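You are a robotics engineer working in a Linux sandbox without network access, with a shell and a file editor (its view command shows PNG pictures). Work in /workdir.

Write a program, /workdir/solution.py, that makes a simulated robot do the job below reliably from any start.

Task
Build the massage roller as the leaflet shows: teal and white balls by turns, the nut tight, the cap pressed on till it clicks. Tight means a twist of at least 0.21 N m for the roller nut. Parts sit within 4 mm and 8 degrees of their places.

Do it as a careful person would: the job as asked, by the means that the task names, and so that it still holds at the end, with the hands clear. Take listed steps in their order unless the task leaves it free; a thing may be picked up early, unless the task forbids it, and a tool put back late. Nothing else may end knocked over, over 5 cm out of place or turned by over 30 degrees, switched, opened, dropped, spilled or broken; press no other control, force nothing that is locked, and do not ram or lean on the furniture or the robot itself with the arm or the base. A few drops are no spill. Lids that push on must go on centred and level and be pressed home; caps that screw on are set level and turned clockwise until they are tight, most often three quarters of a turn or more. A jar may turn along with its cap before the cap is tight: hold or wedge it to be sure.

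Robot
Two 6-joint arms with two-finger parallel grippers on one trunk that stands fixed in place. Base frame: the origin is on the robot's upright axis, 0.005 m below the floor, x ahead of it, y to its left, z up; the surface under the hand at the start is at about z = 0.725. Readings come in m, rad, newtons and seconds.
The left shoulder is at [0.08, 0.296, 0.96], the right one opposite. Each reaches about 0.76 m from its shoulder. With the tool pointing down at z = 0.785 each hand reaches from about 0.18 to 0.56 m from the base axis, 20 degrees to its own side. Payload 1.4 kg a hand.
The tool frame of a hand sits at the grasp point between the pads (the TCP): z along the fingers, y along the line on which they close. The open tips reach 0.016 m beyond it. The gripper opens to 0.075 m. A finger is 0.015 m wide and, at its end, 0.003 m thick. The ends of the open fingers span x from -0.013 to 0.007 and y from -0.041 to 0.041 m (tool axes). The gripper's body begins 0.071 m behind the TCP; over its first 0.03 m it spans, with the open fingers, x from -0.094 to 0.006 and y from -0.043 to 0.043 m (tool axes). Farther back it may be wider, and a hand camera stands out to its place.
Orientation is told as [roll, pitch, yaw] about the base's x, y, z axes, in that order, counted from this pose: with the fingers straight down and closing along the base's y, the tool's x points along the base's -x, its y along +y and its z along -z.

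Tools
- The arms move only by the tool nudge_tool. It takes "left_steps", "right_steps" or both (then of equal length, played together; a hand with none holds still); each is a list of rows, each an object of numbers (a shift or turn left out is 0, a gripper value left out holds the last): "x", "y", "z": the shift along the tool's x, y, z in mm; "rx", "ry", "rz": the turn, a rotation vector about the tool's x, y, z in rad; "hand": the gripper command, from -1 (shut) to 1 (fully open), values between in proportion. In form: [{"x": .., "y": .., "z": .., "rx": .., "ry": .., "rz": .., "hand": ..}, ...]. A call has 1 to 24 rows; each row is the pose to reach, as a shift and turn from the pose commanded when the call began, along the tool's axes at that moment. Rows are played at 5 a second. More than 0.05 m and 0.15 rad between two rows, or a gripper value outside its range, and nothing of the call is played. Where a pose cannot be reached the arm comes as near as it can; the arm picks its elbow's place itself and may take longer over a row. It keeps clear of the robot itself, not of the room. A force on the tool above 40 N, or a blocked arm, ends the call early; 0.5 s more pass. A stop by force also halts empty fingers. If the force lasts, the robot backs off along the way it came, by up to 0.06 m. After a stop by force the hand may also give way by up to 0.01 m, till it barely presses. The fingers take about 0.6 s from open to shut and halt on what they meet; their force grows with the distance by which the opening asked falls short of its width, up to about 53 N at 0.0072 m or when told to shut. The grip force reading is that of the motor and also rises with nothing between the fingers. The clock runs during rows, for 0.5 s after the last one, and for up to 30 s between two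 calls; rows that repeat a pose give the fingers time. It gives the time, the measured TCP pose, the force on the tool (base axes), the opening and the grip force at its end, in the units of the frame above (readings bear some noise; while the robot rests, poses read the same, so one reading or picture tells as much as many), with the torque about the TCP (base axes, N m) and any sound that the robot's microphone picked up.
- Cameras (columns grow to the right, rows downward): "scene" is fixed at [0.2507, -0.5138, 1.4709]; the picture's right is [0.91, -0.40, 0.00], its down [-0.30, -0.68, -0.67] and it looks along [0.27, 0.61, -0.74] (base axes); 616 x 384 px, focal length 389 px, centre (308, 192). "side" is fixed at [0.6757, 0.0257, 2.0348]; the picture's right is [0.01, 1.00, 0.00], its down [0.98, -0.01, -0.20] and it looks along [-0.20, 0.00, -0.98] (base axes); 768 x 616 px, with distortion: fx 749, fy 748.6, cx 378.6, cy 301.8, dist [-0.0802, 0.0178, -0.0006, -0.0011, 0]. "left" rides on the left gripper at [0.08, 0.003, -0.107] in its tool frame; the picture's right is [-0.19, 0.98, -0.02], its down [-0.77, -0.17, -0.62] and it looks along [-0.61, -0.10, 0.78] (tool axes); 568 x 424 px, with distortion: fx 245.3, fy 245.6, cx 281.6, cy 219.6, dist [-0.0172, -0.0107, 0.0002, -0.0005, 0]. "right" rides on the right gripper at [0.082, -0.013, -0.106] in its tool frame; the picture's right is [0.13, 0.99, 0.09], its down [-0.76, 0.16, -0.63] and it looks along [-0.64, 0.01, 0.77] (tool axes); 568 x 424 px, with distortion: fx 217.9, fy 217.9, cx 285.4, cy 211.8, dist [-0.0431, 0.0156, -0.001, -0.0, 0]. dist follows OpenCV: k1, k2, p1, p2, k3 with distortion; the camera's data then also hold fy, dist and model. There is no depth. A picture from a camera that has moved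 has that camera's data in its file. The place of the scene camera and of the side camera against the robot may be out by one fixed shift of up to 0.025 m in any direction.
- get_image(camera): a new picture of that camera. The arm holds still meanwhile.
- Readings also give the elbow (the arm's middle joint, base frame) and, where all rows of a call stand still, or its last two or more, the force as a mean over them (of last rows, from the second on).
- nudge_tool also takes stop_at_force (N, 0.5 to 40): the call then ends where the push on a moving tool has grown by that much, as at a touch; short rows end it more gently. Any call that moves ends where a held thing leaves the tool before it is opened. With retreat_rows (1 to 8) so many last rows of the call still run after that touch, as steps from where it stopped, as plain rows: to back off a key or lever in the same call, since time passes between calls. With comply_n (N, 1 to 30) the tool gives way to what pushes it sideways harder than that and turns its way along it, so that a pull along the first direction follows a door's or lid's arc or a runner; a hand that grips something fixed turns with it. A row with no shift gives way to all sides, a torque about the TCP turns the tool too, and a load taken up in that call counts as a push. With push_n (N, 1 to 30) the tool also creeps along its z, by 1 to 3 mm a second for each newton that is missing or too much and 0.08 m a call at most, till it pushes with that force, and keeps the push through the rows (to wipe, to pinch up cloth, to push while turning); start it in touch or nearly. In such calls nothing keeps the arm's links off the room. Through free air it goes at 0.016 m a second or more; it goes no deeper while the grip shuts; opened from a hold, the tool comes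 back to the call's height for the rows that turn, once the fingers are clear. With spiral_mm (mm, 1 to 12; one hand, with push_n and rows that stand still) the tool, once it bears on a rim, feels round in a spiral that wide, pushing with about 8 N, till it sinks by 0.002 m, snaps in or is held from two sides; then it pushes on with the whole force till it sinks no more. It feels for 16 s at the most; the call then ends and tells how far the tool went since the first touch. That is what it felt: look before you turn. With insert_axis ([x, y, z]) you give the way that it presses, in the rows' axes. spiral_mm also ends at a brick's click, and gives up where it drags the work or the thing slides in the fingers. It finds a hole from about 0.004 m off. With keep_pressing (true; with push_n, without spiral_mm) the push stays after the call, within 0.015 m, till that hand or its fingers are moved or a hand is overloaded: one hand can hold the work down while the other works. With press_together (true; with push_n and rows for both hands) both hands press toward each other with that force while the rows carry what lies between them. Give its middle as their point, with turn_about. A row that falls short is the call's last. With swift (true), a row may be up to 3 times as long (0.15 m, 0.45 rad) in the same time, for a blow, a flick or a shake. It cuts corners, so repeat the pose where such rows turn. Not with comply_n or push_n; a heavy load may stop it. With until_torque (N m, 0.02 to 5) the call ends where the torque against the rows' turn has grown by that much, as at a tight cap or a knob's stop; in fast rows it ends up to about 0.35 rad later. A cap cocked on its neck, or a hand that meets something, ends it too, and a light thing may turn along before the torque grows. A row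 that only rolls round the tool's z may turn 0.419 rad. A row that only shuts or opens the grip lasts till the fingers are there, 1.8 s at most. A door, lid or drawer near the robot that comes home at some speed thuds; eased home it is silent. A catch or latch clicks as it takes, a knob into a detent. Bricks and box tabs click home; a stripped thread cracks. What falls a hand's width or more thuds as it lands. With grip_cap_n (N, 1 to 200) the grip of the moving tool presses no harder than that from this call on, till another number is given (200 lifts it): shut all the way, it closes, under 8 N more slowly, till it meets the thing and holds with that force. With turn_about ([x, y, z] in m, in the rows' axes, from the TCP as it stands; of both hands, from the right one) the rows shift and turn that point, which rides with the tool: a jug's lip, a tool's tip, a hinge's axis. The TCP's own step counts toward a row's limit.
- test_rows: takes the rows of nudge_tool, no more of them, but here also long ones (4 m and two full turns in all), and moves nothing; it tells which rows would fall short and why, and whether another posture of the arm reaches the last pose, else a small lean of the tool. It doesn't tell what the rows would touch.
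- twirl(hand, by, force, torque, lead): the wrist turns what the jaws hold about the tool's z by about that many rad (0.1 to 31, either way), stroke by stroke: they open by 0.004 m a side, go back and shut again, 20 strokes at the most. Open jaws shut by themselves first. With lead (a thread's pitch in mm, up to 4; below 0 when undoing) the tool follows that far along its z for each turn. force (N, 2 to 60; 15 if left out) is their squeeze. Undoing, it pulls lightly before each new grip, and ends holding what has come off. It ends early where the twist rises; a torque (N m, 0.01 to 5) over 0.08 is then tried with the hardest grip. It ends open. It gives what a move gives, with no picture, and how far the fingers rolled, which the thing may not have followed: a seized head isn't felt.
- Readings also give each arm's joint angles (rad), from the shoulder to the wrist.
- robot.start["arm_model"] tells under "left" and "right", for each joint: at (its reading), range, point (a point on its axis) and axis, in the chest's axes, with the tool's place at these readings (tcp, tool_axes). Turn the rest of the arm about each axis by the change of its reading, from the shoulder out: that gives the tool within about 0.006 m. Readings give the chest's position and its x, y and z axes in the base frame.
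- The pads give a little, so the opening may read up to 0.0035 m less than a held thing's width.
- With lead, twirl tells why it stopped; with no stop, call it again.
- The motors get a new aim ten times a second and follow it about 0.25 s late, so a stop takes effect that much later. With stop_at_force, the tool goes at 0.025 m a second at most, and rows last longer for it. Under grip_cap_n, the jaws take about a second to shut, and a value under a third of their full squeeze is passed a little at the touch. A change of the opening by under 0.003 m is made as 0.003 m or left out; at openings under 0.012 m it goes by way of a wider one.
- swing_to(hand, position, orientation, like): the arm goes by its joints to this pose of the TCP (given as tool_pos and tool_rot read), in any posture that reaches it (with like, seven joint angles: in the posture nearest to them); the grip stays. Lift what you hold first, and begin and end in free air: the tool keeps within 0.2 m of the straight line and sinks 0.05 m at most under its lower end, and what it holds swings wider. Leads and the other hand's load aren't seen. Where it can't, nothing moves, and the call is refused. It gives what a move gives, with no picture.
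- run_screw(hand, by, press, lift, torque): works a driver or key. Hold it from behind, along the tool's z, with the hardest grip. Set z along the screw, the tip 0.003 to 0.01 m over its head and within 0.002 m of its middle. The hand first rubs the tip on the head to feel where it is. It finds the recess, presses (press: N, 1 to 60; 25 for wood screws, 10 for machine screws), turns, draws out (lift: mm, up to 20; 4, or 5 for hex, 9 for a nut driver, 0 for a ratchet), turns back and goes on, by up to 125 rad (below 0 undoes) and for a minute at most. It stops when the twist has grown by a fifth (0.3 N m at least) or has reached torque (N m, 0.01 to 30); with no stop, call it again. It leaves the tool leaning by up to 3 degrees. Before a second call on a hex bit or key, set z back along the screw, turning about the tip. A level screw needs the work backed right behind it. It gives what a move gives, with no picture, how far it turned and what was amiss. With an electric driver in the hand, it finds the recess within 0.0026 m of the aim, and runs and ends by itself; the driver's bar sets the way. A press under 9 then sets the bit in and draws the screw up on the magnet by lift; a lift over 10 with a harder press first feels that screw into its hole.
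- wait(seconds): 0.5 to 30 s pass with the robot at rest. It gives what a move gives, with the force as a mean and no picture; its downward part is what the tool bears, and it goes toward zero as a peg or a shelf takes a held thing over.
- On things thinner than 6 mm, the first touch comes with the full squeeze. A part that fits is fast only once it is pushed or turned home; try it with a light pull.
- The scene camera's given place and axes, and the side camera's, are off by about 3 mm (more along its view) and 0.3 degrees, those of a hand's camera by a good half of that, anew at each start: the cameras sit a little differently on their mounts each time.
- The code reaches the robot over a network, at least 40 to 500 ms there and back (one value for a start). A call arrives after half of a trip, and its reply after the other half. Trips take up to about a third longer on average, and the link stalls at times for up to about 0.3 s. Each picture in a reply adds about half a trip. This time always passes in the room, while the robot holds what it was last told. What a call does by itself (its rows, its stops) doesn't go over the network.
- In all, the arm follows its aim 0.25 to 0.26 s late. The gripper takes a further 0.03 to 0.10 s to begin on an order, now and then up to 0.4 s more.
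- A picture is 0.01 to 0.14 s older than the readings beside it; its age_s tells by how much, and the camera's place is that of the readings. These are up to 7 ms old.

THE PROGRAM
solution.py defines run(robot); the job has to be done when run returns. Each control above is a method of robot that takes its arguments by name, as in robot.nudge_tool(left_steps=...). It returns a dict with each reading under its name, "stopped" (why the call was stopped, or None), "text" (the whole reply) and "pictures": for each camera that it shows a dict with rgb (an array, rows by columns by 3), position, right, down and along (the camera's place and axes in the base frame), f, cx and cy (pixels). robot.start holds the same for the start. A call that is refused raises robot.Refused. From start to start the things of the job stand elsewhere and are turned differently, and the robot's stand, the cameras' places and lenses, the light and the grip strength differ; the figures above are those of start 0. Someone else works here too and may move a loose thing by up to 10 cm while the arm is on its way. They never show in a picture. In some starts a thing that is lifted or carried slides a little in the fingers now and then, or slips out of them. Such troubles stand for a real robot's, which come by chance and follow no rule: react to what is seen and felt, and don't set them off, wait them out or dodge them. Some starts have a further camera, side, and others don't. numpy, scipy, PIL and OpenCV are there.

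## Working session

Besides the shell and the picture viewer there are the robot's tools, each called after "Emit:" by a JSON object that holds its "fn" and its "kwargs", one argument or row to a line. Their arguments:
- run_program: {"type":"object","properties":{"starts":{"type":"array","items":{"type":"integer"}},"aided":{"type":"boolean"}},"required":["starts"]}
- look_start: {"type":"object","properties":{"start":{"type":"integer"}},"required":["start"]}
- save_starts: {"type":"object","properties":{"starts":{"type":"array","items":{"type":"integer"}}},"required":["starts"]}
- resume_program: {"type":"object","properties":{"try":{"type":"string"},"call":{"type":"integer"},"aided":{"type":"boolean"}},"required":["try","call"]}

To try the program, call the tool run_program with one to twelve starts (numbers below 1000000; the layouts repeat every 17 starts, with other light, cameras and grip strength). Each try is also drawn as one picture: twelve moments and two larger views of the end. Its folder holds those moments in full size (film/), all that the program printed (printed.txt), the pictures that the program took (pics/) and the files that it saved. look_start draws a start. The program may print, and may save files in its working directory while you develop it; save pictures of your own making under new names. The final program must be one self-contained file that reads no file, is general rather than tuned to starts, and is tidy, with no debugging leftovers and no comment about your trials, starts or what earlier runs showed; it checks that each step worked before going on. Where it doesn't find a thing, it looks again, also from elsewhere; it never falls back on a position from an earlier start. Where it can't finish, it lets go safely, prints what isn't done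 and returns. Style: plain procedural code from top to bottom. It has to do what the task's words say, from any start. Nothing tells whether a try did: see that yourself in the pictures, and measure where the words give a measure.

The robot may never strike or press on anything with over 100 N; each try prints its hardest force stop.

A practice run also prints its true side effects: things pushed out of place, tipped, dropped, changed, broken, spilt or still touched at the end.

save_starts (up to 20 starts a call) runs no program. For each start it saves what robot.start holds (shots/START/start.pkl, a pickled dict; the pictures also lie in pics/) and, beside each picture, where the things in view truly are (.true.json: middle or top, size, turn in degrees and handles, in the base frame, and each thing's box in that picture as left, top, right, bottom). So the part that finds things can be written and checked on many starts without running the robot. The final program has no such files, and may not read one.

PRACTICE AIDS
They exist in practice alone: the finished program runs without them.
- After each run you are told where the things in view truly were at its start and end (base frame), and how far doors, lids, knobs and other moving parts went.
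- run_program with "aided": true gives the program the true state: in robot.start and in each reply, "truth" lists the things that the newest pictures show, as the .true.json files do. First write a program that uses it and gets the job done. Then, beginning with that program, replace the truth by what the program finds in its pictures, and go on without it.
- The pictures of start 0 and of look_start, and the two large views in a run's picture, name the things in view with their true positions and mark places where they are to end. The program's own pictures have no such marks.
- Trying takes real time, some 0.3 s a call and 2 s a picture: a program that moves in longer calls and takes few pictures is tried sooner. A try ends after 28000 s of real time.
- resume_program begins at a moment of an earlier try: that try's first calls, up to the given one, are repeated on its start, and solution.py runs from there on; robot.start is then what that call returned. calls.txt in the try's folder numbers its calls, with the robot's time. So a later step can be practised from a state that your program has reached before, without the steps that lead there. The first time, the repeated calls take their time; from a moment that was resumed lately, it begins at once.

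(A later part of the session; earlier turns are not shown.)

```bash
cd /workdir && cat src/70_skills.py
```

```text
# ---------------------------------------------------------------- taking a part and setting it down

def holding(arm):
    """Whether the fingers stand as far apart as the part is wide that they should hold."""
    return arm["held"] is not None and -5 < arm["gap"] - GRIPS[arm["held"]["kind"]][1] < 1.5


def pinched_at(grip):
    """Where along its axis a part lies between the fingertips."""
    return apply(inverse(grip), 8 * UP)[2]


def let_go(arm, spare=6):
    """Opens the fingers a little and draws the hand straight up."""
    if arm["press"]:
        press(arm, 0)
    set_gap(arm, max(arm["gap"] + 1.5, 10) + spare)
    arm["held"] = None
    lift(arm, np.clip(195 - tool_now(arm)[2, 3], 40, 110))


def pick_up(cell, way):
    """Takes a loose part, looking at it anew on the way down; False if it isn't there or isn't held."""
    arm, part, T = way["arm"], way["part"], way["T"]
    kind, others = part["kind"], everything_but(cell, part)
    if not travel(cell, arm, reach(arm, shifted(way["tool"], 50 * UP), 0.02), way["gap"]):
        return False
    for height in (50, 28, 0):
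        views = [look(cell, arm)]
        seen, support = fit_shape(views, SHAPES[kind], T, shifts(1.5, 1.5, 0.4), others)
        note('pick', height, support, seen[:3, 3] - T[:3, 3], views[0]['score'], has_colour(views, kind, seen))
        if support < (0.33 if height and kind != "rod" else 0.2):
            lift(arm, 60 - height)
            return False
        T = seen
        goal = T @ inverse(way["T"]) @ way["tool"]
        if height == 50:
            slide(arm, shifted(goal, 28 * UP), 8)
        elif height == 28:
            trim(arm, 0 * UP, goal[:3, 3], 2.5)
            slide(arm, goal, 8)
            trim(arm, 0 * UP, goal[:3, 3], 1.5)
    if kind == "rod" and T[2, 2] < 0.7:     # it is so thin that the fingertips have to be right down
        sink(arm, 0 * UP, goal[2, 3] - 6, 1)
        press(arm, 2.5)
    set_gap(arm, 0)
    if arm["press"]:
        press(arm, 0)
    arm["held"] = {"kind": kind, "grip": inverse(tool_now(arm)) @ goal @ way["grip"]}
    note('gap', arm['gap'], arm['held']['grip'][:3, 3] - way['grip'][:3, 3])
    arm["held"]["grip"][1, 3] -= apply(arm["held"]["grip"], pinched_at(way["grip"]) * UP)[1]
    if not holding(arm):
        let_go(arm)
        return False
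    cell["loose"] = [other for other in cell["loose"] if other is not part]
    lift(arm, 70)
    return holding(arm)


def see_held(cell, arm, views):
    """Measures how the part sits in the fingers, where it may have slid; False if it doesn't show."""
    tool, held = tool_now(arm), arm["held"]
    shape, guess = SHAPES[held["kind"]], tool @ held["grip"]
    lean = {"rod": 0.04, "disc": 0.12, "washer": 0.12, "nut": 0.12}.get(held["kind"], 0)    # the others' doesn't show
    firm = np.vstack([shifts(1.2, 1.2, 1.0), tilts(min(lean, 0.02)), turn(UP, 0.03)])
    swing = np.r_[np.cross(tool[:3, 1], -pinched_at(held["grip"]) * guess[:3, 2]), tool[:3, 1]]
    slid = np.vstack([shifts(3, 0.7, 3) @ np.kron(np.eye(2), tool[:3, :3].T), lean * swing])
    T, support = fit_shape(views, shape, guess, firm, cell["fitted"])
    other, better = fit_shape(views, shape, fit_shape(views, shape, guess, slid, cell["fitted"])[0], firm, cell["fitted"])
    note('  held', support, difference(guess, T) * (1, 1, 1, 1e3, 1e3, 1e3), 'wide', better - support, (difference(T, other) * (1, 1, 1, 1e3, 1e3, 1e3)).round(), [int(v['score']) for v in views])
    if better > support + 0.07:
        note('SLID', better, support, difference(held['grip'], inverse(tool) @ other))
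        T, support = other, better
    if support > 0.25:
        held["grip"] = inverse(tool) @ T
    put('held', (held['kind'], tool, guess, T))
    return support > 0.25


def tool_for(arm, T):
    """The tool pose that brings the held part to T."""
    return T @ inverse(arm["held"]["grip"])


def set_down(cell, arm, rest=None):
    """Sets the held part down at rest, or else on a free spot, and lets go of it."""
    kind, grip = arm["held"]["kind"], arm["held"]["grip"]
    if rest is None:
        spheres, random = obstacles(cell, arm), np.random.default_rng(cell["surveys"])
        rest = (cheapest(way_to_set_down(arm, kind, grip, spheres, random) for _ in range(800)) or {}).get("rest")
    note('SET DOWN', rest is not None and rest[:3, 2:].T.ravel())
    if rest is None or not travel(cell, arm, reach(arm, shifted(tool_for(arm, rest), 35 * UP), 0.01)):
        return False
    see_held(cell, arm, [look(cell, arm)])
    slide(arm, shifted(tool_for(arm, rest), 4 * UP), 6)
    sink(arm, arm["held"]["grip"][:3, 3], rest[2, 3] - 0.3, 1)
    let_go(arm, 10)
    return True


# ---------------------------------------------------------------- fitting a part

# Where a part is aimed, try after try, along the hand's heading and across it. Most aims fall short,
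# since a part that bears on a rim creeps ahead as the wrist gives way.
AIMS = vec((-0.3, 0, 0), (-2.2, 0, 0), (-1.2, 1.8, 0), (-1.2, -1.8, 0), (1.4, 0, 0), (-4.2, 0, 0), (-0.8, 0, 0))


def look_with_both(cell):
    return [look(cell, arm) for arm in cell["arms"]]


def lower_end(arm):
    return apply(arm["held"]["grip"], bottom(arm["held"]["kind"]) * UP)


def end_now(arm):
    return apply(tool_now(arm), lower_end(arm))


def see_mouth(cell, views, seat):
    """Where a part enters its seat: the top of a hole, of a rod, which may lean, or of the post."""
    find_base(cell, views)
    host, mouth = cell["fitted"][0], vec(*seat["place"][:2], seat["mouth"])
    freedom = np.vstack([shifts(0.5, 0.5, 0.3), tilts(0.004)])
    if "ball" in seat["kind"]:
        top = apply(host["T"], mouth)
        host = min((part for part in cell["fitted"] if part["kind"] == "rod"), key=lambda rod: norm(rod["T"][:3, 3] - top))
        mouth, freedom = 53 * UP, vec((0.9, 0, 0, 0, 0.02, 0), (0, 0.9, 0, -0.02, 0, 0), (0, 0, 0.4, 0, 0, 0))
    others = [part for part in cell["fitted"] if part is not host] + held_parts(cell)
    return apply(fit_shape(views, SHAPES[host["kind"]], host["T"], freedom, others)[0], mouth)


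def line_up(cell, arm, seat, aim):
    """Brings the held part's lower end over the seat, as both cameras see it; returns the mouth, or None."""
    tolerance = 1.3 if seat["kind"] == "rod" else 0.6
    for _ in range(3):
        views = look_with_both(cell)
        if not see_held(cell, arm, views):
            return None
        mouth = see_mouth(cell, views, seat)
        before = end_now(arm)
        trim(arm, lower_end(arm), mouth + aim, tolerance, True)
        note('trimmed by', end_now(arm) - before, 'over', before[2] - mouth[2], 'mouth', mouth)
        if norm(end_now(arm) - before) < 2.5 * tolerance:
            break
    return mouth


def sink_in(arm, level):
    """Lowers the held part's end to this level, feeling for the hole if it comes to bear on its rim."""
    if sink(arm, lower_end(arm), level, 2):
        return True
    note('FEEL', end_now(arm))
    return feel_round(arm, lower_end(arm), 1.5, 4) and sink(arm, lower_end(arm), level, 3)


def enter(cell, way):
    """Starts the held part on its seat: into its hole, or over its rod or the post."""
    arm, seat = way["arm"], way["seat"]
    watcher, entry = arm["other"], seat["mouth"] - bottom(seat["kind"]) - seat["place"][2]
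    if not travel(cell, arm, reach(arm, tool_for(arm, over_seat(cell, way, entry + 25)), 0.01)):
        return False
    travel(cell, watcher, watch_posture(cell, watcher, over_seat(cell, way, seat["mouth"] - seat["place"][2])[:3, 3]), 75)
    arm["clicked"] = False
    for aim in AIMS @ rot(-way["heading"] * UP):
        views = look_with_both(cell)
        if not (holding(arm) and see_held(cell, arm, views) and find_base(cell, views)):
            return False
        slide(arm, tool_for(arm, over_seat(cell, way, entry + 7)), 5)
        mouth = line_up(cell, arm, seat, aim)
        sunk = mouth is not None and sink_in(arm, mouth[2] - 6.5)
        if arm["clicked"]:      # it is fast: lifting it now would lift the base
            return True
        if sunk and holding(arm):
            see_held(cell, arm, look_with_both(cell))
            miss = (end_now(arm) - over_seat(cell, way, 0)[:3, 3]) * (1, 1, 0)
            note('entered', end_now(arm) - mouth)
            if norm(miss) < (8 if "ball" in seat["kind"] else 6) and end_now(arm)[2] < mouth[2] - 4:
                beyond_play = unit(miss) * max(norm(miss) - 3.5, 0)
                arm["held"]["grip"] = shifted(arm["held"]["grip"], -beyond_play @ tool_now(arm)[:3, :3])
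                return True
        note('RETRY', end_now(arm), mouth)
        lift(arm, seat["mouth"] + 22 - end_now(arm)[2])
    return False


def over_seat(cell, way, height):
    """The pose of a part that is this high over its seat."""
    return cell["fitted"][0]["T"] @ pose(rot((way["heading"] - way["yaw"]) * UP), way["seat"]["place"] + height * UP)


def lower(cell, way):
    """Guides a part that has entered down to its seat; a ball slides the last of the way by itself."""
    arm, kind = way["arm"], way["seat"]["kind"]
    level = way["seat"]["place"][2] + bottom(kind) + (way["drop"] if "ball" in kind else 0)
    if end_now(arm)[2] > level + 12:
        slide(arm, tool_for(arm, over_seat(cell, way, 17 if kind == "disc" else way["drop"] + 2)), 6, free=False)
    for twist in (0.06, -0.06, 0.12, -0.12, 0.18, -0.18, 0) if kind == "disc" else ():
        if sink(arm, lower_end(arm), level + 3, 3):
            break
        note('TWIST', twist)
        slide(arm, tool_for(arm, changed(over_seat(cell, way, 6), turn(UP, twist)[0])), 3, free=False)
    sink(arm, lower_end(arm), level + 1.5, 3)


def press_till_click(arm):
    """Presses harder and harder, rocking a little toward the end, and listens for the cap's click."""
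    for force in range(5, 33, 3):
        if arm["clicked"] or not press(arm, force) or force > 24 and not feel_round(arm, FINGERTIPS, 1, 3):
            break
        note('  press', force, spot_slopes(arm, FINGERTIPS)[0], arm['reply'][arm['hand'] + '_force'], arm['gap'])
    press(arm, 0)
    return arm["clicked"]


def sits(cell, views, way):
    """Whether the pictures show the part on its seat."""
    find_base(cell, views)
    kind, seated = way["seat"]["kind"], over_seat(cell, way, 0)
    T, support = fit_shape(views, SHAPES[kind], seated, shifts(1.2, 1.2, 1.2), cell["fitted"])
    note('SITS', kind, support, T[:3, 3] - seated[:3, 3])
    return support > (0.35 if kind == "rod" else 0.43) and norm(T[:3, 3] - seated[:3, 3]) < 4


def fit_part(cell, way):
    """Takes a part to its seat and lets go of it there; True if it is then seen to sit."""
    arm, kind = way["arm"], way["seat"]["kind"]
    if not (pick_up(cell, way) and enter(cell, way)):
        return False
    lower(cell, way)
    clicked = kind == "cap" and press_till_click(arm)
    let_go(arm)
    if not (sits(cell, look_with_both(cell), way) or sits(cell, survey(cell), way)):
        return False
    cell["fitted"].append({"kind": kind, "T": over_seat(cell, way, 0), "clicked": clicked})
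    return True


# ---------------------------------------------------------------- tightening the nut

TIGHT = 0.4             # N m beyond the twist of the nut running free; 0.21 are asked for
HOLD_DOWN = 16          # N with which the hand presses on the nut, so that the base doesn't turn along


def round_post(arm, nut, pitch, start, end, step):
    """The postures that take a hand, with its fingers about the nut, from one heading to another."""
    headings = np.linspace(start, end, int(abs(end - start) / step) + 2)[1:]
    path = [reach(arm, grip_pose(nut, tilted(heading, pitch)), 0.01) for heading in headings]
    return [q for q in path if q is not None]


def heading_of(arm):
    x, y = tool_now(arm)[:2, 1]
    return np.arctan2(-x, y)


def see_nut(cell, drop):
    """Measures the nut's place on the post, where it should have come down by drop."""
    views = look_with_both(cell)
    find_base(cell, views)
    *others, nut = cell["fitted"]
    guess = shifted(nut["T"], -min(drop, nut["T"][2, 3] - NUT_DOWN) * UP)
    T, support = fit_shape(views, SHAPES["nut"], guess, shifts(0.5, 0.5, 0.7), others)
    note('NUT', T[:3, 3], support)
    nut["T"][2, 3] = T[2, 3]
    return nut


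def stroke(arm, nut, strokes, twists):
    """Grips the nut and turns it clockwise a little at a time; returns how far the twist has risen."""
    set_gap(arm, 0)
    arm["held"] = {"kind": "nut", "grip": inverse(tool_now(arm)) @ nut["T"]}
    heading, risen = heading_of(arm), 0.0
    going = holding(arm) and press(arm, HOLD_DOWN)
    while going and heading > strokes["to"] + 0.05 and risen < TIGHT:
        snug = len(twists) > 5 and twists[-1] - np.median(twists) > 0.1
        end = max(heading - (0.1 if snug else 0.4), strokes["to"])
        path = round_post(arm, nut, strokes["pitch"], heading, end, 0.04 if snug else 0.11)
        going, heading = bool(path) and follow(arm, path, 1, free=False), end
        twists.append(arm["reply"][arm["hand"] + "_moment"][2])
        risen = twists[-1] - np.median(twists)
        note('  turn', round(heading_of(arm), 2), twists[-1], arm['reply'][arm['hand'] + '_force'], (tool_now(arm) @ arm['held']['grip'])[:3, 3] - nut['T'][:3, 3], arm['gap'])
        going = going and not (snug and min(twists[-4:]) > np.median(twists) + 0.1 and twists[-1] < twists[-4] + 0.1)
    press(arm, 0)
    set_gap(arm, GRIPS["nut"][1] + SPARE_GAP)
    arm["held"] = None
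    return risen


def run_nut_down(cell, twists):
    """Turns the nut stroke by stroke; True once it is tight and is seen to lie on the washer."""
    park(cell)
    nut = cell["fitted"][-1]
    strokes = plan_strokes(cell, nut)
    if strokes is None:
        return False
    arm, pitch, turned = strokes["arm"], strokes["pitch"], 0.0
    note('STROKES', arm['hand'], pitch, strokes['from'], strokes['to'])
    watcher, middle = arm["other"], tilted((strokes["from"] + strokes["to"]) / 2, pitch)
    if not travel(cell, arm, reach(arm, shifted(grip_pose(nut, middle), 40 * UP), 0.01), GRIPS["nut"][1] + SPARE_GAP):
        return False
    sweep = round_post(arm, nut, pitch, strokes["from"] + 0.3, strokes["to"], 0.3)
    travel(cell, watcher, watch_posture(cell, watcher, nut["T"][:3, 3] + 3 * UP, sweep), 75)
    look(cell, arm)
    slide(arm, grip_pose(nut, middle), 8)
    tight = False
    while not tight and len(twists) < 220:
        heading = heading_of(arm)
        back = np.pi / 4 * np.floor((strokes["from"] + 0.15 - heading) / (np.pi / 4))
        path = round_post(arm, nut, pitch, heading, heading + back, 0.12)
        if not (path and follow(arm, path)):
            break
        nut, count = see_nut(cell, THREAD_PITCH * turned / (2 * np.pi)), len(twists)
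        trim(arm, 0 * UP, grip_pose(nut, tool_now(arm)[:3, :3])[:3, 3], 1.2)
        mark(cell, 'stroke')
        tight = stroke(arm, nut, strokes, twists) >= TIGHT
        turned = heading + back - heading_of(arm)
        if len(twists) == count:
            break
    lift(arm, 45)
    return tight and see_nut(cell, THREAD_PITCH * turned / (2 * np.pi))["T"][2, 3] < NUT_DOWN + 1.5


def tighten_nut(cell):
    twists = []
    for _ in range(4):
        if run_nut_down(cell, twists):
            return True
        note('MISHAP NOT DOWN')
        survey(cell)
    return False


# ---------------------------------------------------------------- pressing the cap on

def press_cap(cell):
    """Sets the shut fingertips on the middle of the cap and presses it home; True if it clicks."""
    park(cell)
    top, options = apply(cell["fitted"][-1]["T"], 8 * UP), []
    for arm, pitch, heading in itertools.product(cell["arms"], (0.3, 0.45, 0.6, 0.75, 0.9), HEADINGS):
        R = tilted(heading, pitch)
        q = reach(arm, pose(R, top + 25 * UP - R @ FINGERTIPS))
        room = 0 if q is None else clearance(arm, q, 1, obstacles(cell, arm))
        options += [(unease(arm, q, room) + pitch, arm, q, R)] if room > 10 else []
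    _, arm, above, R = min(options, key=lambda option: option[0], default=(0, arm, None, None))
    for _ in range(4):
        if not travel(cell, arm, above, 0):
            break
        find_base(cell, [look(cell, arm)])
        top = apply(cell["fitted"][-1]["T"], 8 * UP)
        slide(arm, pose(R, top + 8 * UP - R @ FINGERTIPS), 5)
        look(cell, arm)
        trim(arm, FINGERTIPS, top, 0.8, True)
        arm["clicked"] = False
        bears = not sink(arm, FINGERTIPS, top[2] - 7, 2)
        note('ON CAP', arm['hand'], np.arccos(-R[2, 2]), bears, spot_slopes(arm, FINGERTIPS)[0] - top)
        if bears and norm((apply(tool_now(arm), FINGERTIPS) - top)[:2]) < 2.5:
            press_till_click(arm)
        lift(arm, 25)
        if arm["clicked"]:
            return True
    return False


# ---------------------------------------------------------------- the job

def free_hands(cell):
    """Sets down whatever a hand still holds."""
    for arm in cell["arms"]:
        if arm["held"] and arm["gap"] > 3:
            travel(cell, arm["other"], posture(arm["other"], HOME))
            if not set_down(cell, arm):
                let_go(arm)
        arm["held"] = None


def fill_seats(cell, seats):
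    """Fits a part to each of these seats; after any mishap it looks the board over again."""
    seats, mishaps = list(seats), 0
    while seats and mishaps < 12:
        park(cell)
        cell['seats'] = seats; mark(cell, 'part')
        way = plan(cell, seats)
        if way is None or way["cost"] > 30:
            way = cheapest([way, plan_relay(cell, seats)])
        note('PLAN', way and (way['arm']['hand'], way['part']['kind'], way['part']['T'][:3, 3], way['part']['T'][2, 2], way['seat']['place'] if 'seat' in way else way['rest'][:3, 2:].T.ravel(), vec(way['pitch'], way['yaw'], way.get('heading', 9), way.get('drop', 0), way['cost'], way['swing'], way['height'])))
        if way and "seat" in way and fit_part(cell, way):
            seats = [seat for seat in seats if seat is not way["seat"]]
            continue
        if way and "rest" in way and pick_up(cell, way):
            set_down(cell, way["arm"], way["rest"])
        note('MISHAP')
        mishaps += 1
        cell["failed"] += [way["tool"]] if way else []
        cell["doubted"] += [part["T"][:3, 3] for part in ([way["part"]] if way else needed_for(cell, seats))]
        free_hands(cell)
        survey(cell)
    return not seats


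def build(cell, undone):
    """Goes through the leaflet's steps, striking each off the list as it is done."""
    if not find_board(cell):
        return
    survey(cell)
    for name in list(undone):
        cell['undone'] = undone
        if not fill_seats(cell, STEPS[name]):
            return
        if name == "the nut" and not tighten_nut(cell):
            return
        if name == "the cap" and not (cell["fitted"][-1]["clicked"] or press_cap(cell)):
            return
        undone.remove(name)


def run(robot):
    left, right = make_arm(robot, "left"), make_arm(robot, "right")
    left["other"], right["other"] = right, left
    cell = {"robot": robot, "arms": [left, right], "surveys": 0, "failed": [], "doubted": [],
            "fitted": [{"kind": "base", "T": np.eye(4)}], "loose": []}
    undone = list(STEPS)
    build(cell, undone)
    free_hands(cell)
    park(cell)
    print("Not done: " + ", ".join(undone) + "." if undone else "The massage roller is built.")
```

```bash
cd /workdir && cat src/00_head.py src/10_geom.py src/20_kin.py src/30_pictures.py
```

```text
"""Builds the massage roller: four rods, three layers of balls, top disc, washer, nut and cap.

Lengths are in mm and angles in rad. Places are told in the frame of the kit's board: the origin
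lies on the board's top under the centre post, x points away from the robot, y to its left, z up.
The cameras are located against the board in every picture; that also calibrates the arms, whose
own readings are some degrees out. One hand fits a part while the other watches from the side.
"""
import itertools

import cv2
import numpy as np
from scipy.spatial import ConvexHull
from scipy.spatial.distance import cdist
from scipy.spatial.transform import Rotation

# ---------------------------------------------------------------- the kit's dimensions

UP = np.array([0.0, 0.0, 1.0])
BOARD_LEVEL = 733.0                 # rough height in the base frame; the cameras find the true one
BOARD = (-165.0, 145.0, 250.0)      # near edge, far edge, half width
MAT = (-235.0, 155.0, 310.0)
MAT_Z, TABLE_Z = -6.8, -8.0
LETTERING_X = -157.0                # the line of print on the board
PEGS = np.array([(x, y, 5.8) for y in (-225, -165, -105, 105, 165, 225) for x in (-110, -48, 14.7)
                 if y < 0 or x < 0])
SOCKETS = np.array([(100.0, y, 23.2) for y in (90, 135, 180, 225)])
FOOT_HALF, FOOT_TOP = 54.2, 10.1    # the square foot of the roller's base
DRUM_RADIUS, DRUM_TOP = 39.3, 28.2  # the round part with the rods' holes
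SHOULDER_Z, POST_TOP = 110.4, 166.3
HOLES = 20.7 * np.array([(1, -1, 0), (1, 1, 0), (-1, -1, 0), (-1, 1, 0)])

# Each shape is made of solids round its z axis (radius, from z, to z) and has further rims (x, y, z, radius).
# A cone is told as steps, which hide what lies behind them but show no edges.
BALL = {"solids": [(14.9, -13.9, 13.4)], "rims": [(0, 0, -13.9, 4.5), (0, 0, 13.4, 4.5)], "sphere": True}
SHAPES = {
    "base": {"solids": [(DRUM_RADIUS, FOOT_TOP, DRUM_TOP), (6.1, DRUM_TOP, SHOULDER_Z), (3.8, SHOULDER_Z, POST_TOP)],
             "rims": [(x, y, DRUM_TOP, 4.4) for x, y, _ in HOLES], "foot": True},
    "rod": {"solids": [(3.9, -53.0, 53.0)], "rims": []},
    "teal ball": BALL,
    "white ball": BALL,
    "disc": {"solids": [(39.3, -14.5, -6.2), (11.8, -6.2, 6.2)],
             "rims": [(x, y, -6.2, 5.6) for x, y, _ in HOLES] + [(0, 0, 6.2, 4.7)]},
    "washer": {"solids": [(10.6, -3.9, 3.9)], "rims": [(0, 0, -3.9, 4.4), (0, 0, 3.9, 4.4)]},
    "nut": {"solids": [(9.0, -10.7, -4.5), (14.7, -4.5, 4.5)], "rims": [(0, 0, -10.7, 4.1), (0, 0, 4.5, 4.1)]},
    "cap": {"solids": [(8.3, -8.0, 5.1)], "rims": [(0, 0, -8.0, 4.2), (0, 0, 8.3, 4.9)],
            "cone": [(7.4, 5.1, 6.0), (6.1, 5.1, 7.2), (4.9, 5.1, 8.3)]},
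}
# How many there are of each part, and its colour against the board's, with the leeway:
# the logarithms of its brightness, of red over green and of green over blue.
KIT = {
    "disc": (1, (0.6, 0, 0), (0.7, 0.25, 0.25)),
    "teal ball": (6, (0, -1.0, 0.1), (0.7, 0.6, 0.35)),
    "white ball": (6, (0.8, 0, 0.05), (0.55, 0.25, 0.25)),
    "cap": (1, (0, 0.68, 0.85), (0.9, 0.36, 0.7)),
    "washer": (1, (0.2, 0.2, 0.7), (0.9, 0.18, 0.45)),
    "nut": (1, (-0.75, 0, 0), (1.05, 0.25, 0.25)),
    "rod": (4, (0, 0.05, 0.1), (0.9, 0.3, 0.4)),
}
WEIGHTS = {"rod": 0.5, "disc": 1.2}     # N; the other parts are light

# The leaflet's steps. A seat tells the kind of part, its place on the base and the height at which it enters.
STEPS = {"the rods": [{"kind": "rod", "place": hole + 66 * UP, "mouth": DRUM_TOP} for hole in HOLES]}
STEPS.update({f"layer {layer} of the balls": [
    {"kind": "teal ball" if (x * y < 0) == (layer != 2) else "white ball",
     "place": np.array([x, y, 14.8 + 27.3 * layer]), "mouth": 119.0} for x, y, _ in HOLES] for layer in (1, 2, 3)})
STEPS.update({"the " + kind: [{"kind": kind, "place": height * UP, "mouth": POST_TOP}]
              for kind, height in (("disc", 125.0), ("washer", 135.0), ("nut", 156.8), ("cap", 165.3))})
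NUT_DOWN, THREAD_PITCH = 149.7, 1.25    # the nut's height once it is screwed down


# ---------------------------------------------------------------- geometry

FINGERS_DOWN = np.diag([-1.0, 1.0, -1.0])


def vec(*values):
    return np.array(values, float)


def norm(v):
    return np.linalg.norm(v, axis=-1)


def unit(v):
    v = np.asarray(v, float)
    return v / np.maximum(np.linalg.norm(v, axis=-1, keepdims=True), 1e-12)


def rot(v):
    return cv2.Rodrigues(np.asarray(v, float))[0]


def rotvec(R):
    return Rotation.from_matrix(R).as_rotvec()


def pose(R, p):
    T = np.eye(4)
    T[:3, :3], T[:3, 3] = R, p
    return T


def inverse(T):
    return pose(T[:3, :3].T, -T[:3, :3].T @ T[:3, 3])


def apply(T, points):
    return np.asarray(points, float) @ T[:3, :3].T + T[:3, 3]


def shifted(T, shift):
    return pose(T[:3, :3], T[:3, 3] + shift)


def changed(T, change):
    """The pose after a shift and a turn about its own origin (six numbers, outer axes)."""
    return pose(rot(change[3:]) @ T[:3, :3], T[:3, 3] + change[:3])


def difference(A, B):
    """The change that takes pose A to pose B."""
    return np.r_[B[:3, 3] - A[:3, 3], rotvec(B[:3, :3] @ A[:3, :3].T)]


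def from_axes(axes, metres):
    u, _, v = np.linalg.svd(np.array(axes, float).T)
    return pose(u @ v, 1000 * np.array(metres, float))


def wrap(angle, period=2 * np.pi):
    return (angle + period / 2) % period - period / 2


def across(axis):
    """Two unit vectors square to the axis and to each other."""
    a = unit(np.cross(vec(0, 1, 0) if abs(axis[1]) < 0.9 else vec(1, 0, 0), axis))
    return a, np.cross(axis, a)


def circle(centre, axis, radius, count):
    a, b = across(axis)
    t = np.arange(count)[:, None] * 2 * np.pi / count
    return centre + radius * (np.cos(t) * a + np.sin(t) * b)


def slopes(function, x, steps):
    """A function's value and its Jacobian by finite differences."""
    value = function(x)
    return value, np.array([(function(x + d) - value) / d.sum() for d in np.diag(steps)]).T


# ---------------------------------------------------------------- the arms' build

JOINTS = [0, 1, 3, 4, 5, 6]                        # the seven readings include one dummy
RAISED = vec(0, 0, 0, 0, np.pi / 2, 0)             # the readings of an arm that points straight up
# From the shoulder of such an arm: a point on each joint's axis, and last the TCP.
ARM_POINTS = vec((0, 0, 0), (20, 0, 0), (20, 0, 264), (-40, 0, 509), (-40, 0, 583), (-40, 0, 618), (4, 0, 749.3))
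LINK_MASS = vec(1.3, 0.9, 0.45, 0.4, 0.6)          # kg, rough: only shapes the sag model
STIFFNESS = vec(80, 80, 80, 10, 10, 10) * 1000     # N mm per rad
FRICTION = vec((5.5, 1.5, 5, 9, 12, 9), (0, 2.4, 2.3, 8.7, 0, 0)) / 1000    # lag in rad: fixed, and per N m borne


def read_pose(reply, hand):
    R = Rotation.from_euler("xyz", reply[hand + "_tool_rot"]).as_matrix() @ FINGERS_DOWN
    return pose(R, 1000 * np.array(reply[hand + "_tool_pos"]))


def tilted(yaw, pitch):
    """Tool axes with the fingers leaning by pitch toward the heading yaw, closing level."""
    return rot(yaw * UP) @ rot(vec(0, -pitch, 0)) @ FINGERS_DOWN


def chain(arm, q):
    """Tool pose, joint axes and joint points at these joint angles (base frame)."""
    R, axes, points = np.eye(3), [], [arm["shoulder"]]
    for axis, link, angle in zip(arm["axes"], np.diff(ARM_POINTS, axis=0), q - RAISED):
        axes.append(R @ axis)
        R = R @ rot(axis * angle)
        points.append(points[-1] + R @ link)
    return pose(R, points[-1]), np.array(axes), np.array(points[:-1])


def forward(arm, q):
    return chain(arm, q)[0]


def jacobian(axes, points, spot):
    """How each joint shifts a spot that rides with the tool, and how it turns the tool."""
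    return np.vstack([np.cross(axes, spot - points).T, axes.T])


def joints_for(arm, goal, spare):
    """The joint angles, elbow up and not stretched, for a tool pose in the base frame, or None."""
    links = np.diff(ARM_POINTS, axis=0)
    offset, upper, fore, short = norm(links[:4])
    wrist = apply(goal, ARM_POINTS[4] - ARM_POINTS[6]) - arm["shoulder"]
    heading = np.arctan2(wrist[1], wrist[0])
    R = rot(-heading * UP) @ goal[:3, :3]
    lean, bend, roll = np.arctan2(R[0, 2], R[2, 2]) % (2 * np.pi), -np.arcsin(R[1, 2]), np.arctan2(R[1, 0], R[1, 1])
    out, high = np.hypot(*wrist[:2]) - offset - short * np.sin(lean), wrist[2] - short * np.cos(lean)
    cosine = (out ** 2 + high ** 2 - upper ** 2 - fore ** 2) / (2 * upper * fore)
    if abs(cosine) > 0.985 - spare:
        return None
    elbow = np.arccos(cosine)
    lift = np.arctan2(out, high) - np.arctan2(fore * np.sin(elbow), upper + fore * cosine)
    elbow -= np.arctan2(links[2, 0], links[2, 2])
    return RAISED + vec(heading, lift, elbow, lean - lift - elbow, bend, roll) * arm["axes"].sum(1)


def weight_torques(arm, q):
    """The torque of the arm's own weight about each joint, N m."""
    T, axes, points = chain(arm, q)
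    centres = np.vstack([(points[1:-1] + points[2:]) / 2, apply(T, vec(-40, 0, -95))])
    borne = np.triu(np.tile(LINK_MASS, (6, 1)), -1)
    levers = borne @ centres - borne.sum(1)[:, None] * points
    return 0.00981 * (levers[:, 0] * axes[:, 1] - levers[:, 1] * axes[:, 0])


def block(*sections):
    """The corners and face planes of a convex body given by sections (z, x from, x to, y from, y to)."""
    corners = vec(*[(x, y, s[0]) for s in sections for x in s[1:3] for y in s[3:]])
    return corners, np.unique(ConvexHull(corners).equations.round(6), axis=0)


# The hand in tool axes; the finger is the one at +y, with the gripper shut.
FINGER = [block((15.5, -3, 7, 0, 3), (-14, -25, 8, 0, 7.5)),
          block((-14, -25, 8, 0, 7.5), (-55, -55, 9, 0, 23), (-73, -68, 9, 0, 23))]
FINGERTIPS = vec(6, 0, 15.5)
PALM = [block((-64, -10, 9, -37, 37), (-75, -10, 9, -37, 37)),
        block((-71, -95, 7, -44, 44), (-101, -95, 7, -44, 44)),
        block((-101, -78, -10, -34, 34), (-150, -78, -10, -34, 34))]


def hand_corners(gap):
    """The corners of each convex piece of a hand with this opening."""
    fingers = [(corners + (0, gap / 2, 0)) * (1, side, 1) for corners, _ in FINGER for side in (1, -1)]
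    return fingers + [corners for corners, _ in PALM]


# ---------------------------------------------------------------- pictures

LUMA = np.float32([0.3, 0.5, 0.2])
# Brightness and two hues, scaled so that a part's outline stands out more than its shadow's.
TONES = np.float32([1.6 * LUMA, (4, -4, 0), (0, -2.5, 2.5)]).T


def make_view(picture):
    rgb = np.asarray(picture["rgb"], np.float32)
    return {"rgb": rgb, "grey": rgb @ LUMA, "free": np.ones(rgb.shape[:2], np.uint8),
            "f": vec(picture["f"], picture.get("fy", picture["f"])),
            "c": vec(picture["cx"], picture["cy"]) - 0.5,
            "dist": np.array(picture.get("dist", np.zeros(5)), float),
            "read": from_axes([picture[k] for k in ("right", "down", "along")], picture["position"])}


def project(view, points, T=None):
    T = view["T"] if T is None else T
    p = (np.asarray(points, float) - T[:3, 3]) @ T[:3, :3]
    depth = np.maximum(p[..., 2], np.hypot(p[..., 0], p[..., 1]) / 2.6 + 1e-6)
    x, y = p[..., 0] / depth, p[..., 1] / depth
    k1, k2, p1, p2 = view["dist"][:4]
    r = np.minimum(x * x + y * y, 3.2)
    k = 1 + r * (k1 + r * k2)
    return np.stack([x * k + 2 * p1 * x * y + p2 * (r + 2 * x * x),
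                     y * k + p1 * (r + 2 * y * y) + 2 * p2 * x * y], -1) * view["f"] + view["c"]


def rays(view, pixels):
    ideal = ((np.asarray(pixels, float) - view["c"]) / view["f"]).reshape(-1, 1, 2)
    xy = cv2.undistortPoints(ideal, np.eye(3), view["dist"])[:, 0]
    return unit(np.c_[xy, np.ones(len(xy))] @ view["T"][:3, :3].T)


def on_level(view, pixels, z):
    """Where the rays of these pixels reach the height z."""
    eye, d = view["T"][:3, 3], rays(view, pixels)
    return eye + d * ((z - eye[2]) / np.minimum(d[:, 2], -1e-3))[:, None]


def sample(image, pixels):
    flat = np.asarray(pixels, np.float32).reshape(-1, 2)
    grid = np.resize(flat, (len(flat) // 512 + 1, 512, 2))
    values = cv2.remap(image, grid, None, cv2.INTER_LINEAR, borderMode=cv2.BORDER_REPLICATE)
    return values.reshape(-1, *image.shape[2:])[:len(flat)].reshape(pixels.shape[:-1] + image.shape[2:])


def in_sight(view, pixels, margin=4):
    """Which pixels lie in the picture and are not covered by a hand."""
    size = np.array(view["grey"].shape[::-1])
    return ((pixels > margin) & (pixels < size - 1 - margin)).all(-1) & (sample(view["free"], pixels) > 0)


def profiles(view, pixels, normals, offsets):
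    """The colours across an edge, averaged over three pixels along it."""
    line = pixels[:, None] + offsets[None, :, None] * normals[:, None]
    along = (normals[:, ::-1] * [1, -1])[:, None]
    return sum(sample(view["rgb"], line + k * along) for k in (-1, 0, 1)) / 3


def rise(signal):
    """The smoothed slope of profiles; entry i belongs to sample i + 2."""
    return signal[:, 4:] + signal[:, 3:-1] - signal[:, 1:-3] - signal[:, :-4]


def summit(curves, index):
    """The fraction of a step by which each curve's peak lies off index, and whether it is a peak."""
    rows = np.arange(len(curves))
    a, b, c = curves[rows, index - 1], curves[rows, index], curves[rows, index + 1]
    return 0.5 * (a - c) / np.minimum(a - 2 * b + c, -1e-6), (b >= a) & (b >= c)


# ---------------------------------------------------------------- locating a camera against the board

def bright_spots(view):
    """Small bright spots on an even, dark ground (column, row, area): the board's pegs among them."""
    grey = cv2.GaussianBlur(view["grey"], (0, 0), 0.7)
    ground = cv2.medianBlur(np.uint8(grey), 41).astype(np.float32)
    lift = grey - ground
    peaks = (grey >= cv2.dilate(grey, np.ones((7, 7)))) & (lift > np.maximum(20, 0.25 * ground)) & (ground < 185)
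    spots = []
    for y, x in zip(*np.nonzero(peaks & (view["free"] > 0))):
        y0, x0 = max(y - 24, 0), max(x - 24, 0)
        patch = (grey[y0:y + 25, x0:x + 25] - ground[y, x]) / lift[y, x]
        labels = cv2.connectedComponents(np.uint8(patch > 0.3))[1]
        blob = labels == labels[y - y0, x - x0]
        if blob[[0, -1]].any() or blob[:, [0, -1]].any() or patch[blob].max() > 1.0001:
            continue
        ring = cv2.dilate(np.uint8(blob), np.ones((7, 7))) > cv2.dilate(np.uint8(blob), np.ones((3, 3)))
        if patch[ring].std() < 0.16:
            m = cv2.moments(np.clip(patch - 0.5, 0, 0.3) * blob)
            spots.append((x0 + m["m10"] / m["m00"], y0 + m["m01"] / m["m00"], (patch[blob] > 0.5).sum()))
    return np.array(spots).reshape(-1, 3)


def match_pegs(view, spots, reach):
    """The pegs that show as spots of the right size, and those spots."""
    pixels = project(view, PEGS)
    a, b = project(view, PEGS + (4, 0, 0)) - pixels, project(view, PEGS + (0, 4, 0)) - pixels
    area = np.pi * np.abs(a[:, 0] * b[:, 1] - a[:, 1] * b[:, 0])[:, None]
    spots = np.vstack([spots, (-999, -999, 0)])
    gaps = norm(pixels[:, None] - spots[:, :2]) + 999 * ((spots[:, 2] < 0.5 * area) | (spots[:, 2] > 2 * area + 14))
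    found = gaps.min(1) < reach
    return PEGS[found], spots[gaps.argmin(1)[found], :2]


def board_lines(eye):
    """Points on the outlines seen from eye, their directions, and their sort: board, mat or metal."""
    lines = []
    for sort, (near, far, half) in enumerate((BOARD, MAT)):
        corners = np.array([(far, -half, 0), (far, half, 0), (near, half, 0), (near, -half, 0)])
        for a, b in list(zip(corners, np.roll(corners, -1, 0)))[sort:]:
            z = MAT_Z if sort or np.cross(b - a, UP) @ (eye - a) > 0 else 0.0
            points = np.linspace(a, b, int(norm(b - a) / (5, 8)[sort]))[1:-1] + z * UP
            lines.append(np.c_[points, np.tile(unit(b - a), (len(points), 1)), np.full(len(points), sort)])
    for socket in SOCKETS:
        out = circle(0, UP, 1, 16)
        out = out[out @ (socket - eye) > 0]
        lines.append(np.c_[socket + 7.9 * out, np.cross(UP, out), np.full(len(out), 2)])
    lines = np.vstack(lines)
    return lines[:, :3], lines[:, 3:6], lines[:, 6].astype(int)


def board_colour(view):
    pixels = project(view, np.mgrid[-150:140:12, -240:241:12, 0:1].reshape(3, -1).T)
    pixels = pixels[in_sight(view, pixels)]
    return np.median(sample(view["rgb"], pixels), 0) + 1 if len(pixels) > 9 else np.full(3, 100.0)


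def match_lines(view, reach):
    """Outline points with an edge within reach pixels: point, edge pixel, normal and its spread."""
    points, directions, sort = board_lines(view["T"][:3, 3])
    pixels = project(view, points)
    normals = unit(project(view, points + 0.1 * directions) - pixels)[:, ::-1] * [-1, 1]
    offsets = np.arange(-reach - 3, reach + 3.01, 0.5)
    colours = profiles(view, pixels, normals, offsets)
    signal = np.einsum("nsc,nc->ns", colours, np.array([LUMA, (2, -1.3, -0.7), -LUMA])[sort])
    slope, rows = rise(signal), np.arange(len(points))
    index = slope[:, 4:-4].argmax(1) + 4
    fraction, is_peak = summit(slope, index)
    step = signal[rows, index + 8] - signal[rows, index - 4]
    darker = np.minimum(colours[rows, index + 8] @ LUMA, colours[rows, index - 4] @ LUMA) / (view["board"] @ LUMA)
    good = in_sight(view, pixels) & is_peak & (step > 18) & (slope[rows, index] > 0.6 * step)
    good &= np.where(sort == 1, darker > 1.1, (darker > 0.6) & (darker < 1.5))
    found = pixels + (offsets[index + 2] + 0.5 * fraction)[:, None] * normals
    return points[good], found[good], normals[good], vec(0.4, 0.9, 0.7)[sort[good]]


def track_board(view, spots, guess, reaches, doubt=1.0, start=0.0):
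    """The view with its pose fitted to the board, and a score for how much of the board agrees.

    The fit begins at the guess shifted by start; doubt scales how far it may end from the guess.
    """
    view, vague = dict(view, T=shifted(guess, start)), np.diag(np.repeat([20, 0.08], 3) ** -2.0)
    prior = vague / doubt ** 2
    for reach in reaches:
        view["board"] = board_colour(view)
        points, found, normals, spread = match_lines(view, reach)
        pegs, seen = match_pegs(view, spots, 1.5 * reach)
        worth = np.r_[np.ones(len(points)), np.full(2 * len(pegs), 6)]
        points, found = np.vstack([points, pegs, pegs]), np.vstack([found, seen, seen])
        normals = np.vstack([normals, np.repeat(np.eye(2), len(pegs), 0)])
        spread = np.r_[spread, np.full(2 * len(pegs), 0.2)]
        for _ in range(3):
            T = view["T"]
            miss, J = slopes(lambda x: ((project(view, points, changed(T, x)) - found) * normals).sum(1),
                             np.zeros(6), np.repeat([0.01, 1e-4], 3))
            weight = 1 / (spread * (1 + (miss / (0.25 * reach)) ** 2)) ** 2
            certainty = J.T @ (J * weight[:, None])
            view["T"] = changed(T, -np.linalg.solve(certainty + prior, J.T @ (weight * miss) + prior @ difference(guess, T)))
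    away = difference(guess, view["T"])
    return dict(view, certainty=certainty + vague, score=round(worth[np.abs(miss) < 0.7].sum() - away @ prior @ away))


def best_of(views):
    return max(views, key=lambda view: view["score"])


def search_board(view, spots):
    """Fits of the board, knowing only its rough height, from laying the pegs' pattern over the spots."""
    if len(spots) < 4:
        return []
    read = view["read"]
    marks = on_level(dict(view, T=read), spots[:, :2], BOARD_LEVEL) - read[:3, 3]
    marks = marks[norm(marks) < 750]
    guesses, distinct = [], []
    for yaw, scale in itertools.product(np.arange(-1.14, 1.15, 0.06), np.arange(0.82, 1.19, 0.06)):
        turned = scale * marks @ rot(yaw * UP).T
        eyes = (PEGS[:, None] - turned).reshape(-1, 3)
        gaps = norm(eyes[:, None, None] + turned[None, None] - PEGS[None, :, None]).min(2, initial=99)
        for eye, fit in zip(eyes, np.exp(-(gaps / 9) ** 2).sum(1)):
            guesses.append((fit, pose(rot(yaw * UP) @ read[:3, :3], eye)))
    for _, guess in sorted(guesses, key=lambda g: -g[0])[:400]:
        if len(distinct) < 16 and all(norm(guess[:3, 3] - other[:3, 3]) > 25 for other in distinct):
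            distinct.append(guess)
    return [track_board(view, spots, guess, (8, 8, 8, 5, 5, 3, 3, 2)) for guess in distinct]
```

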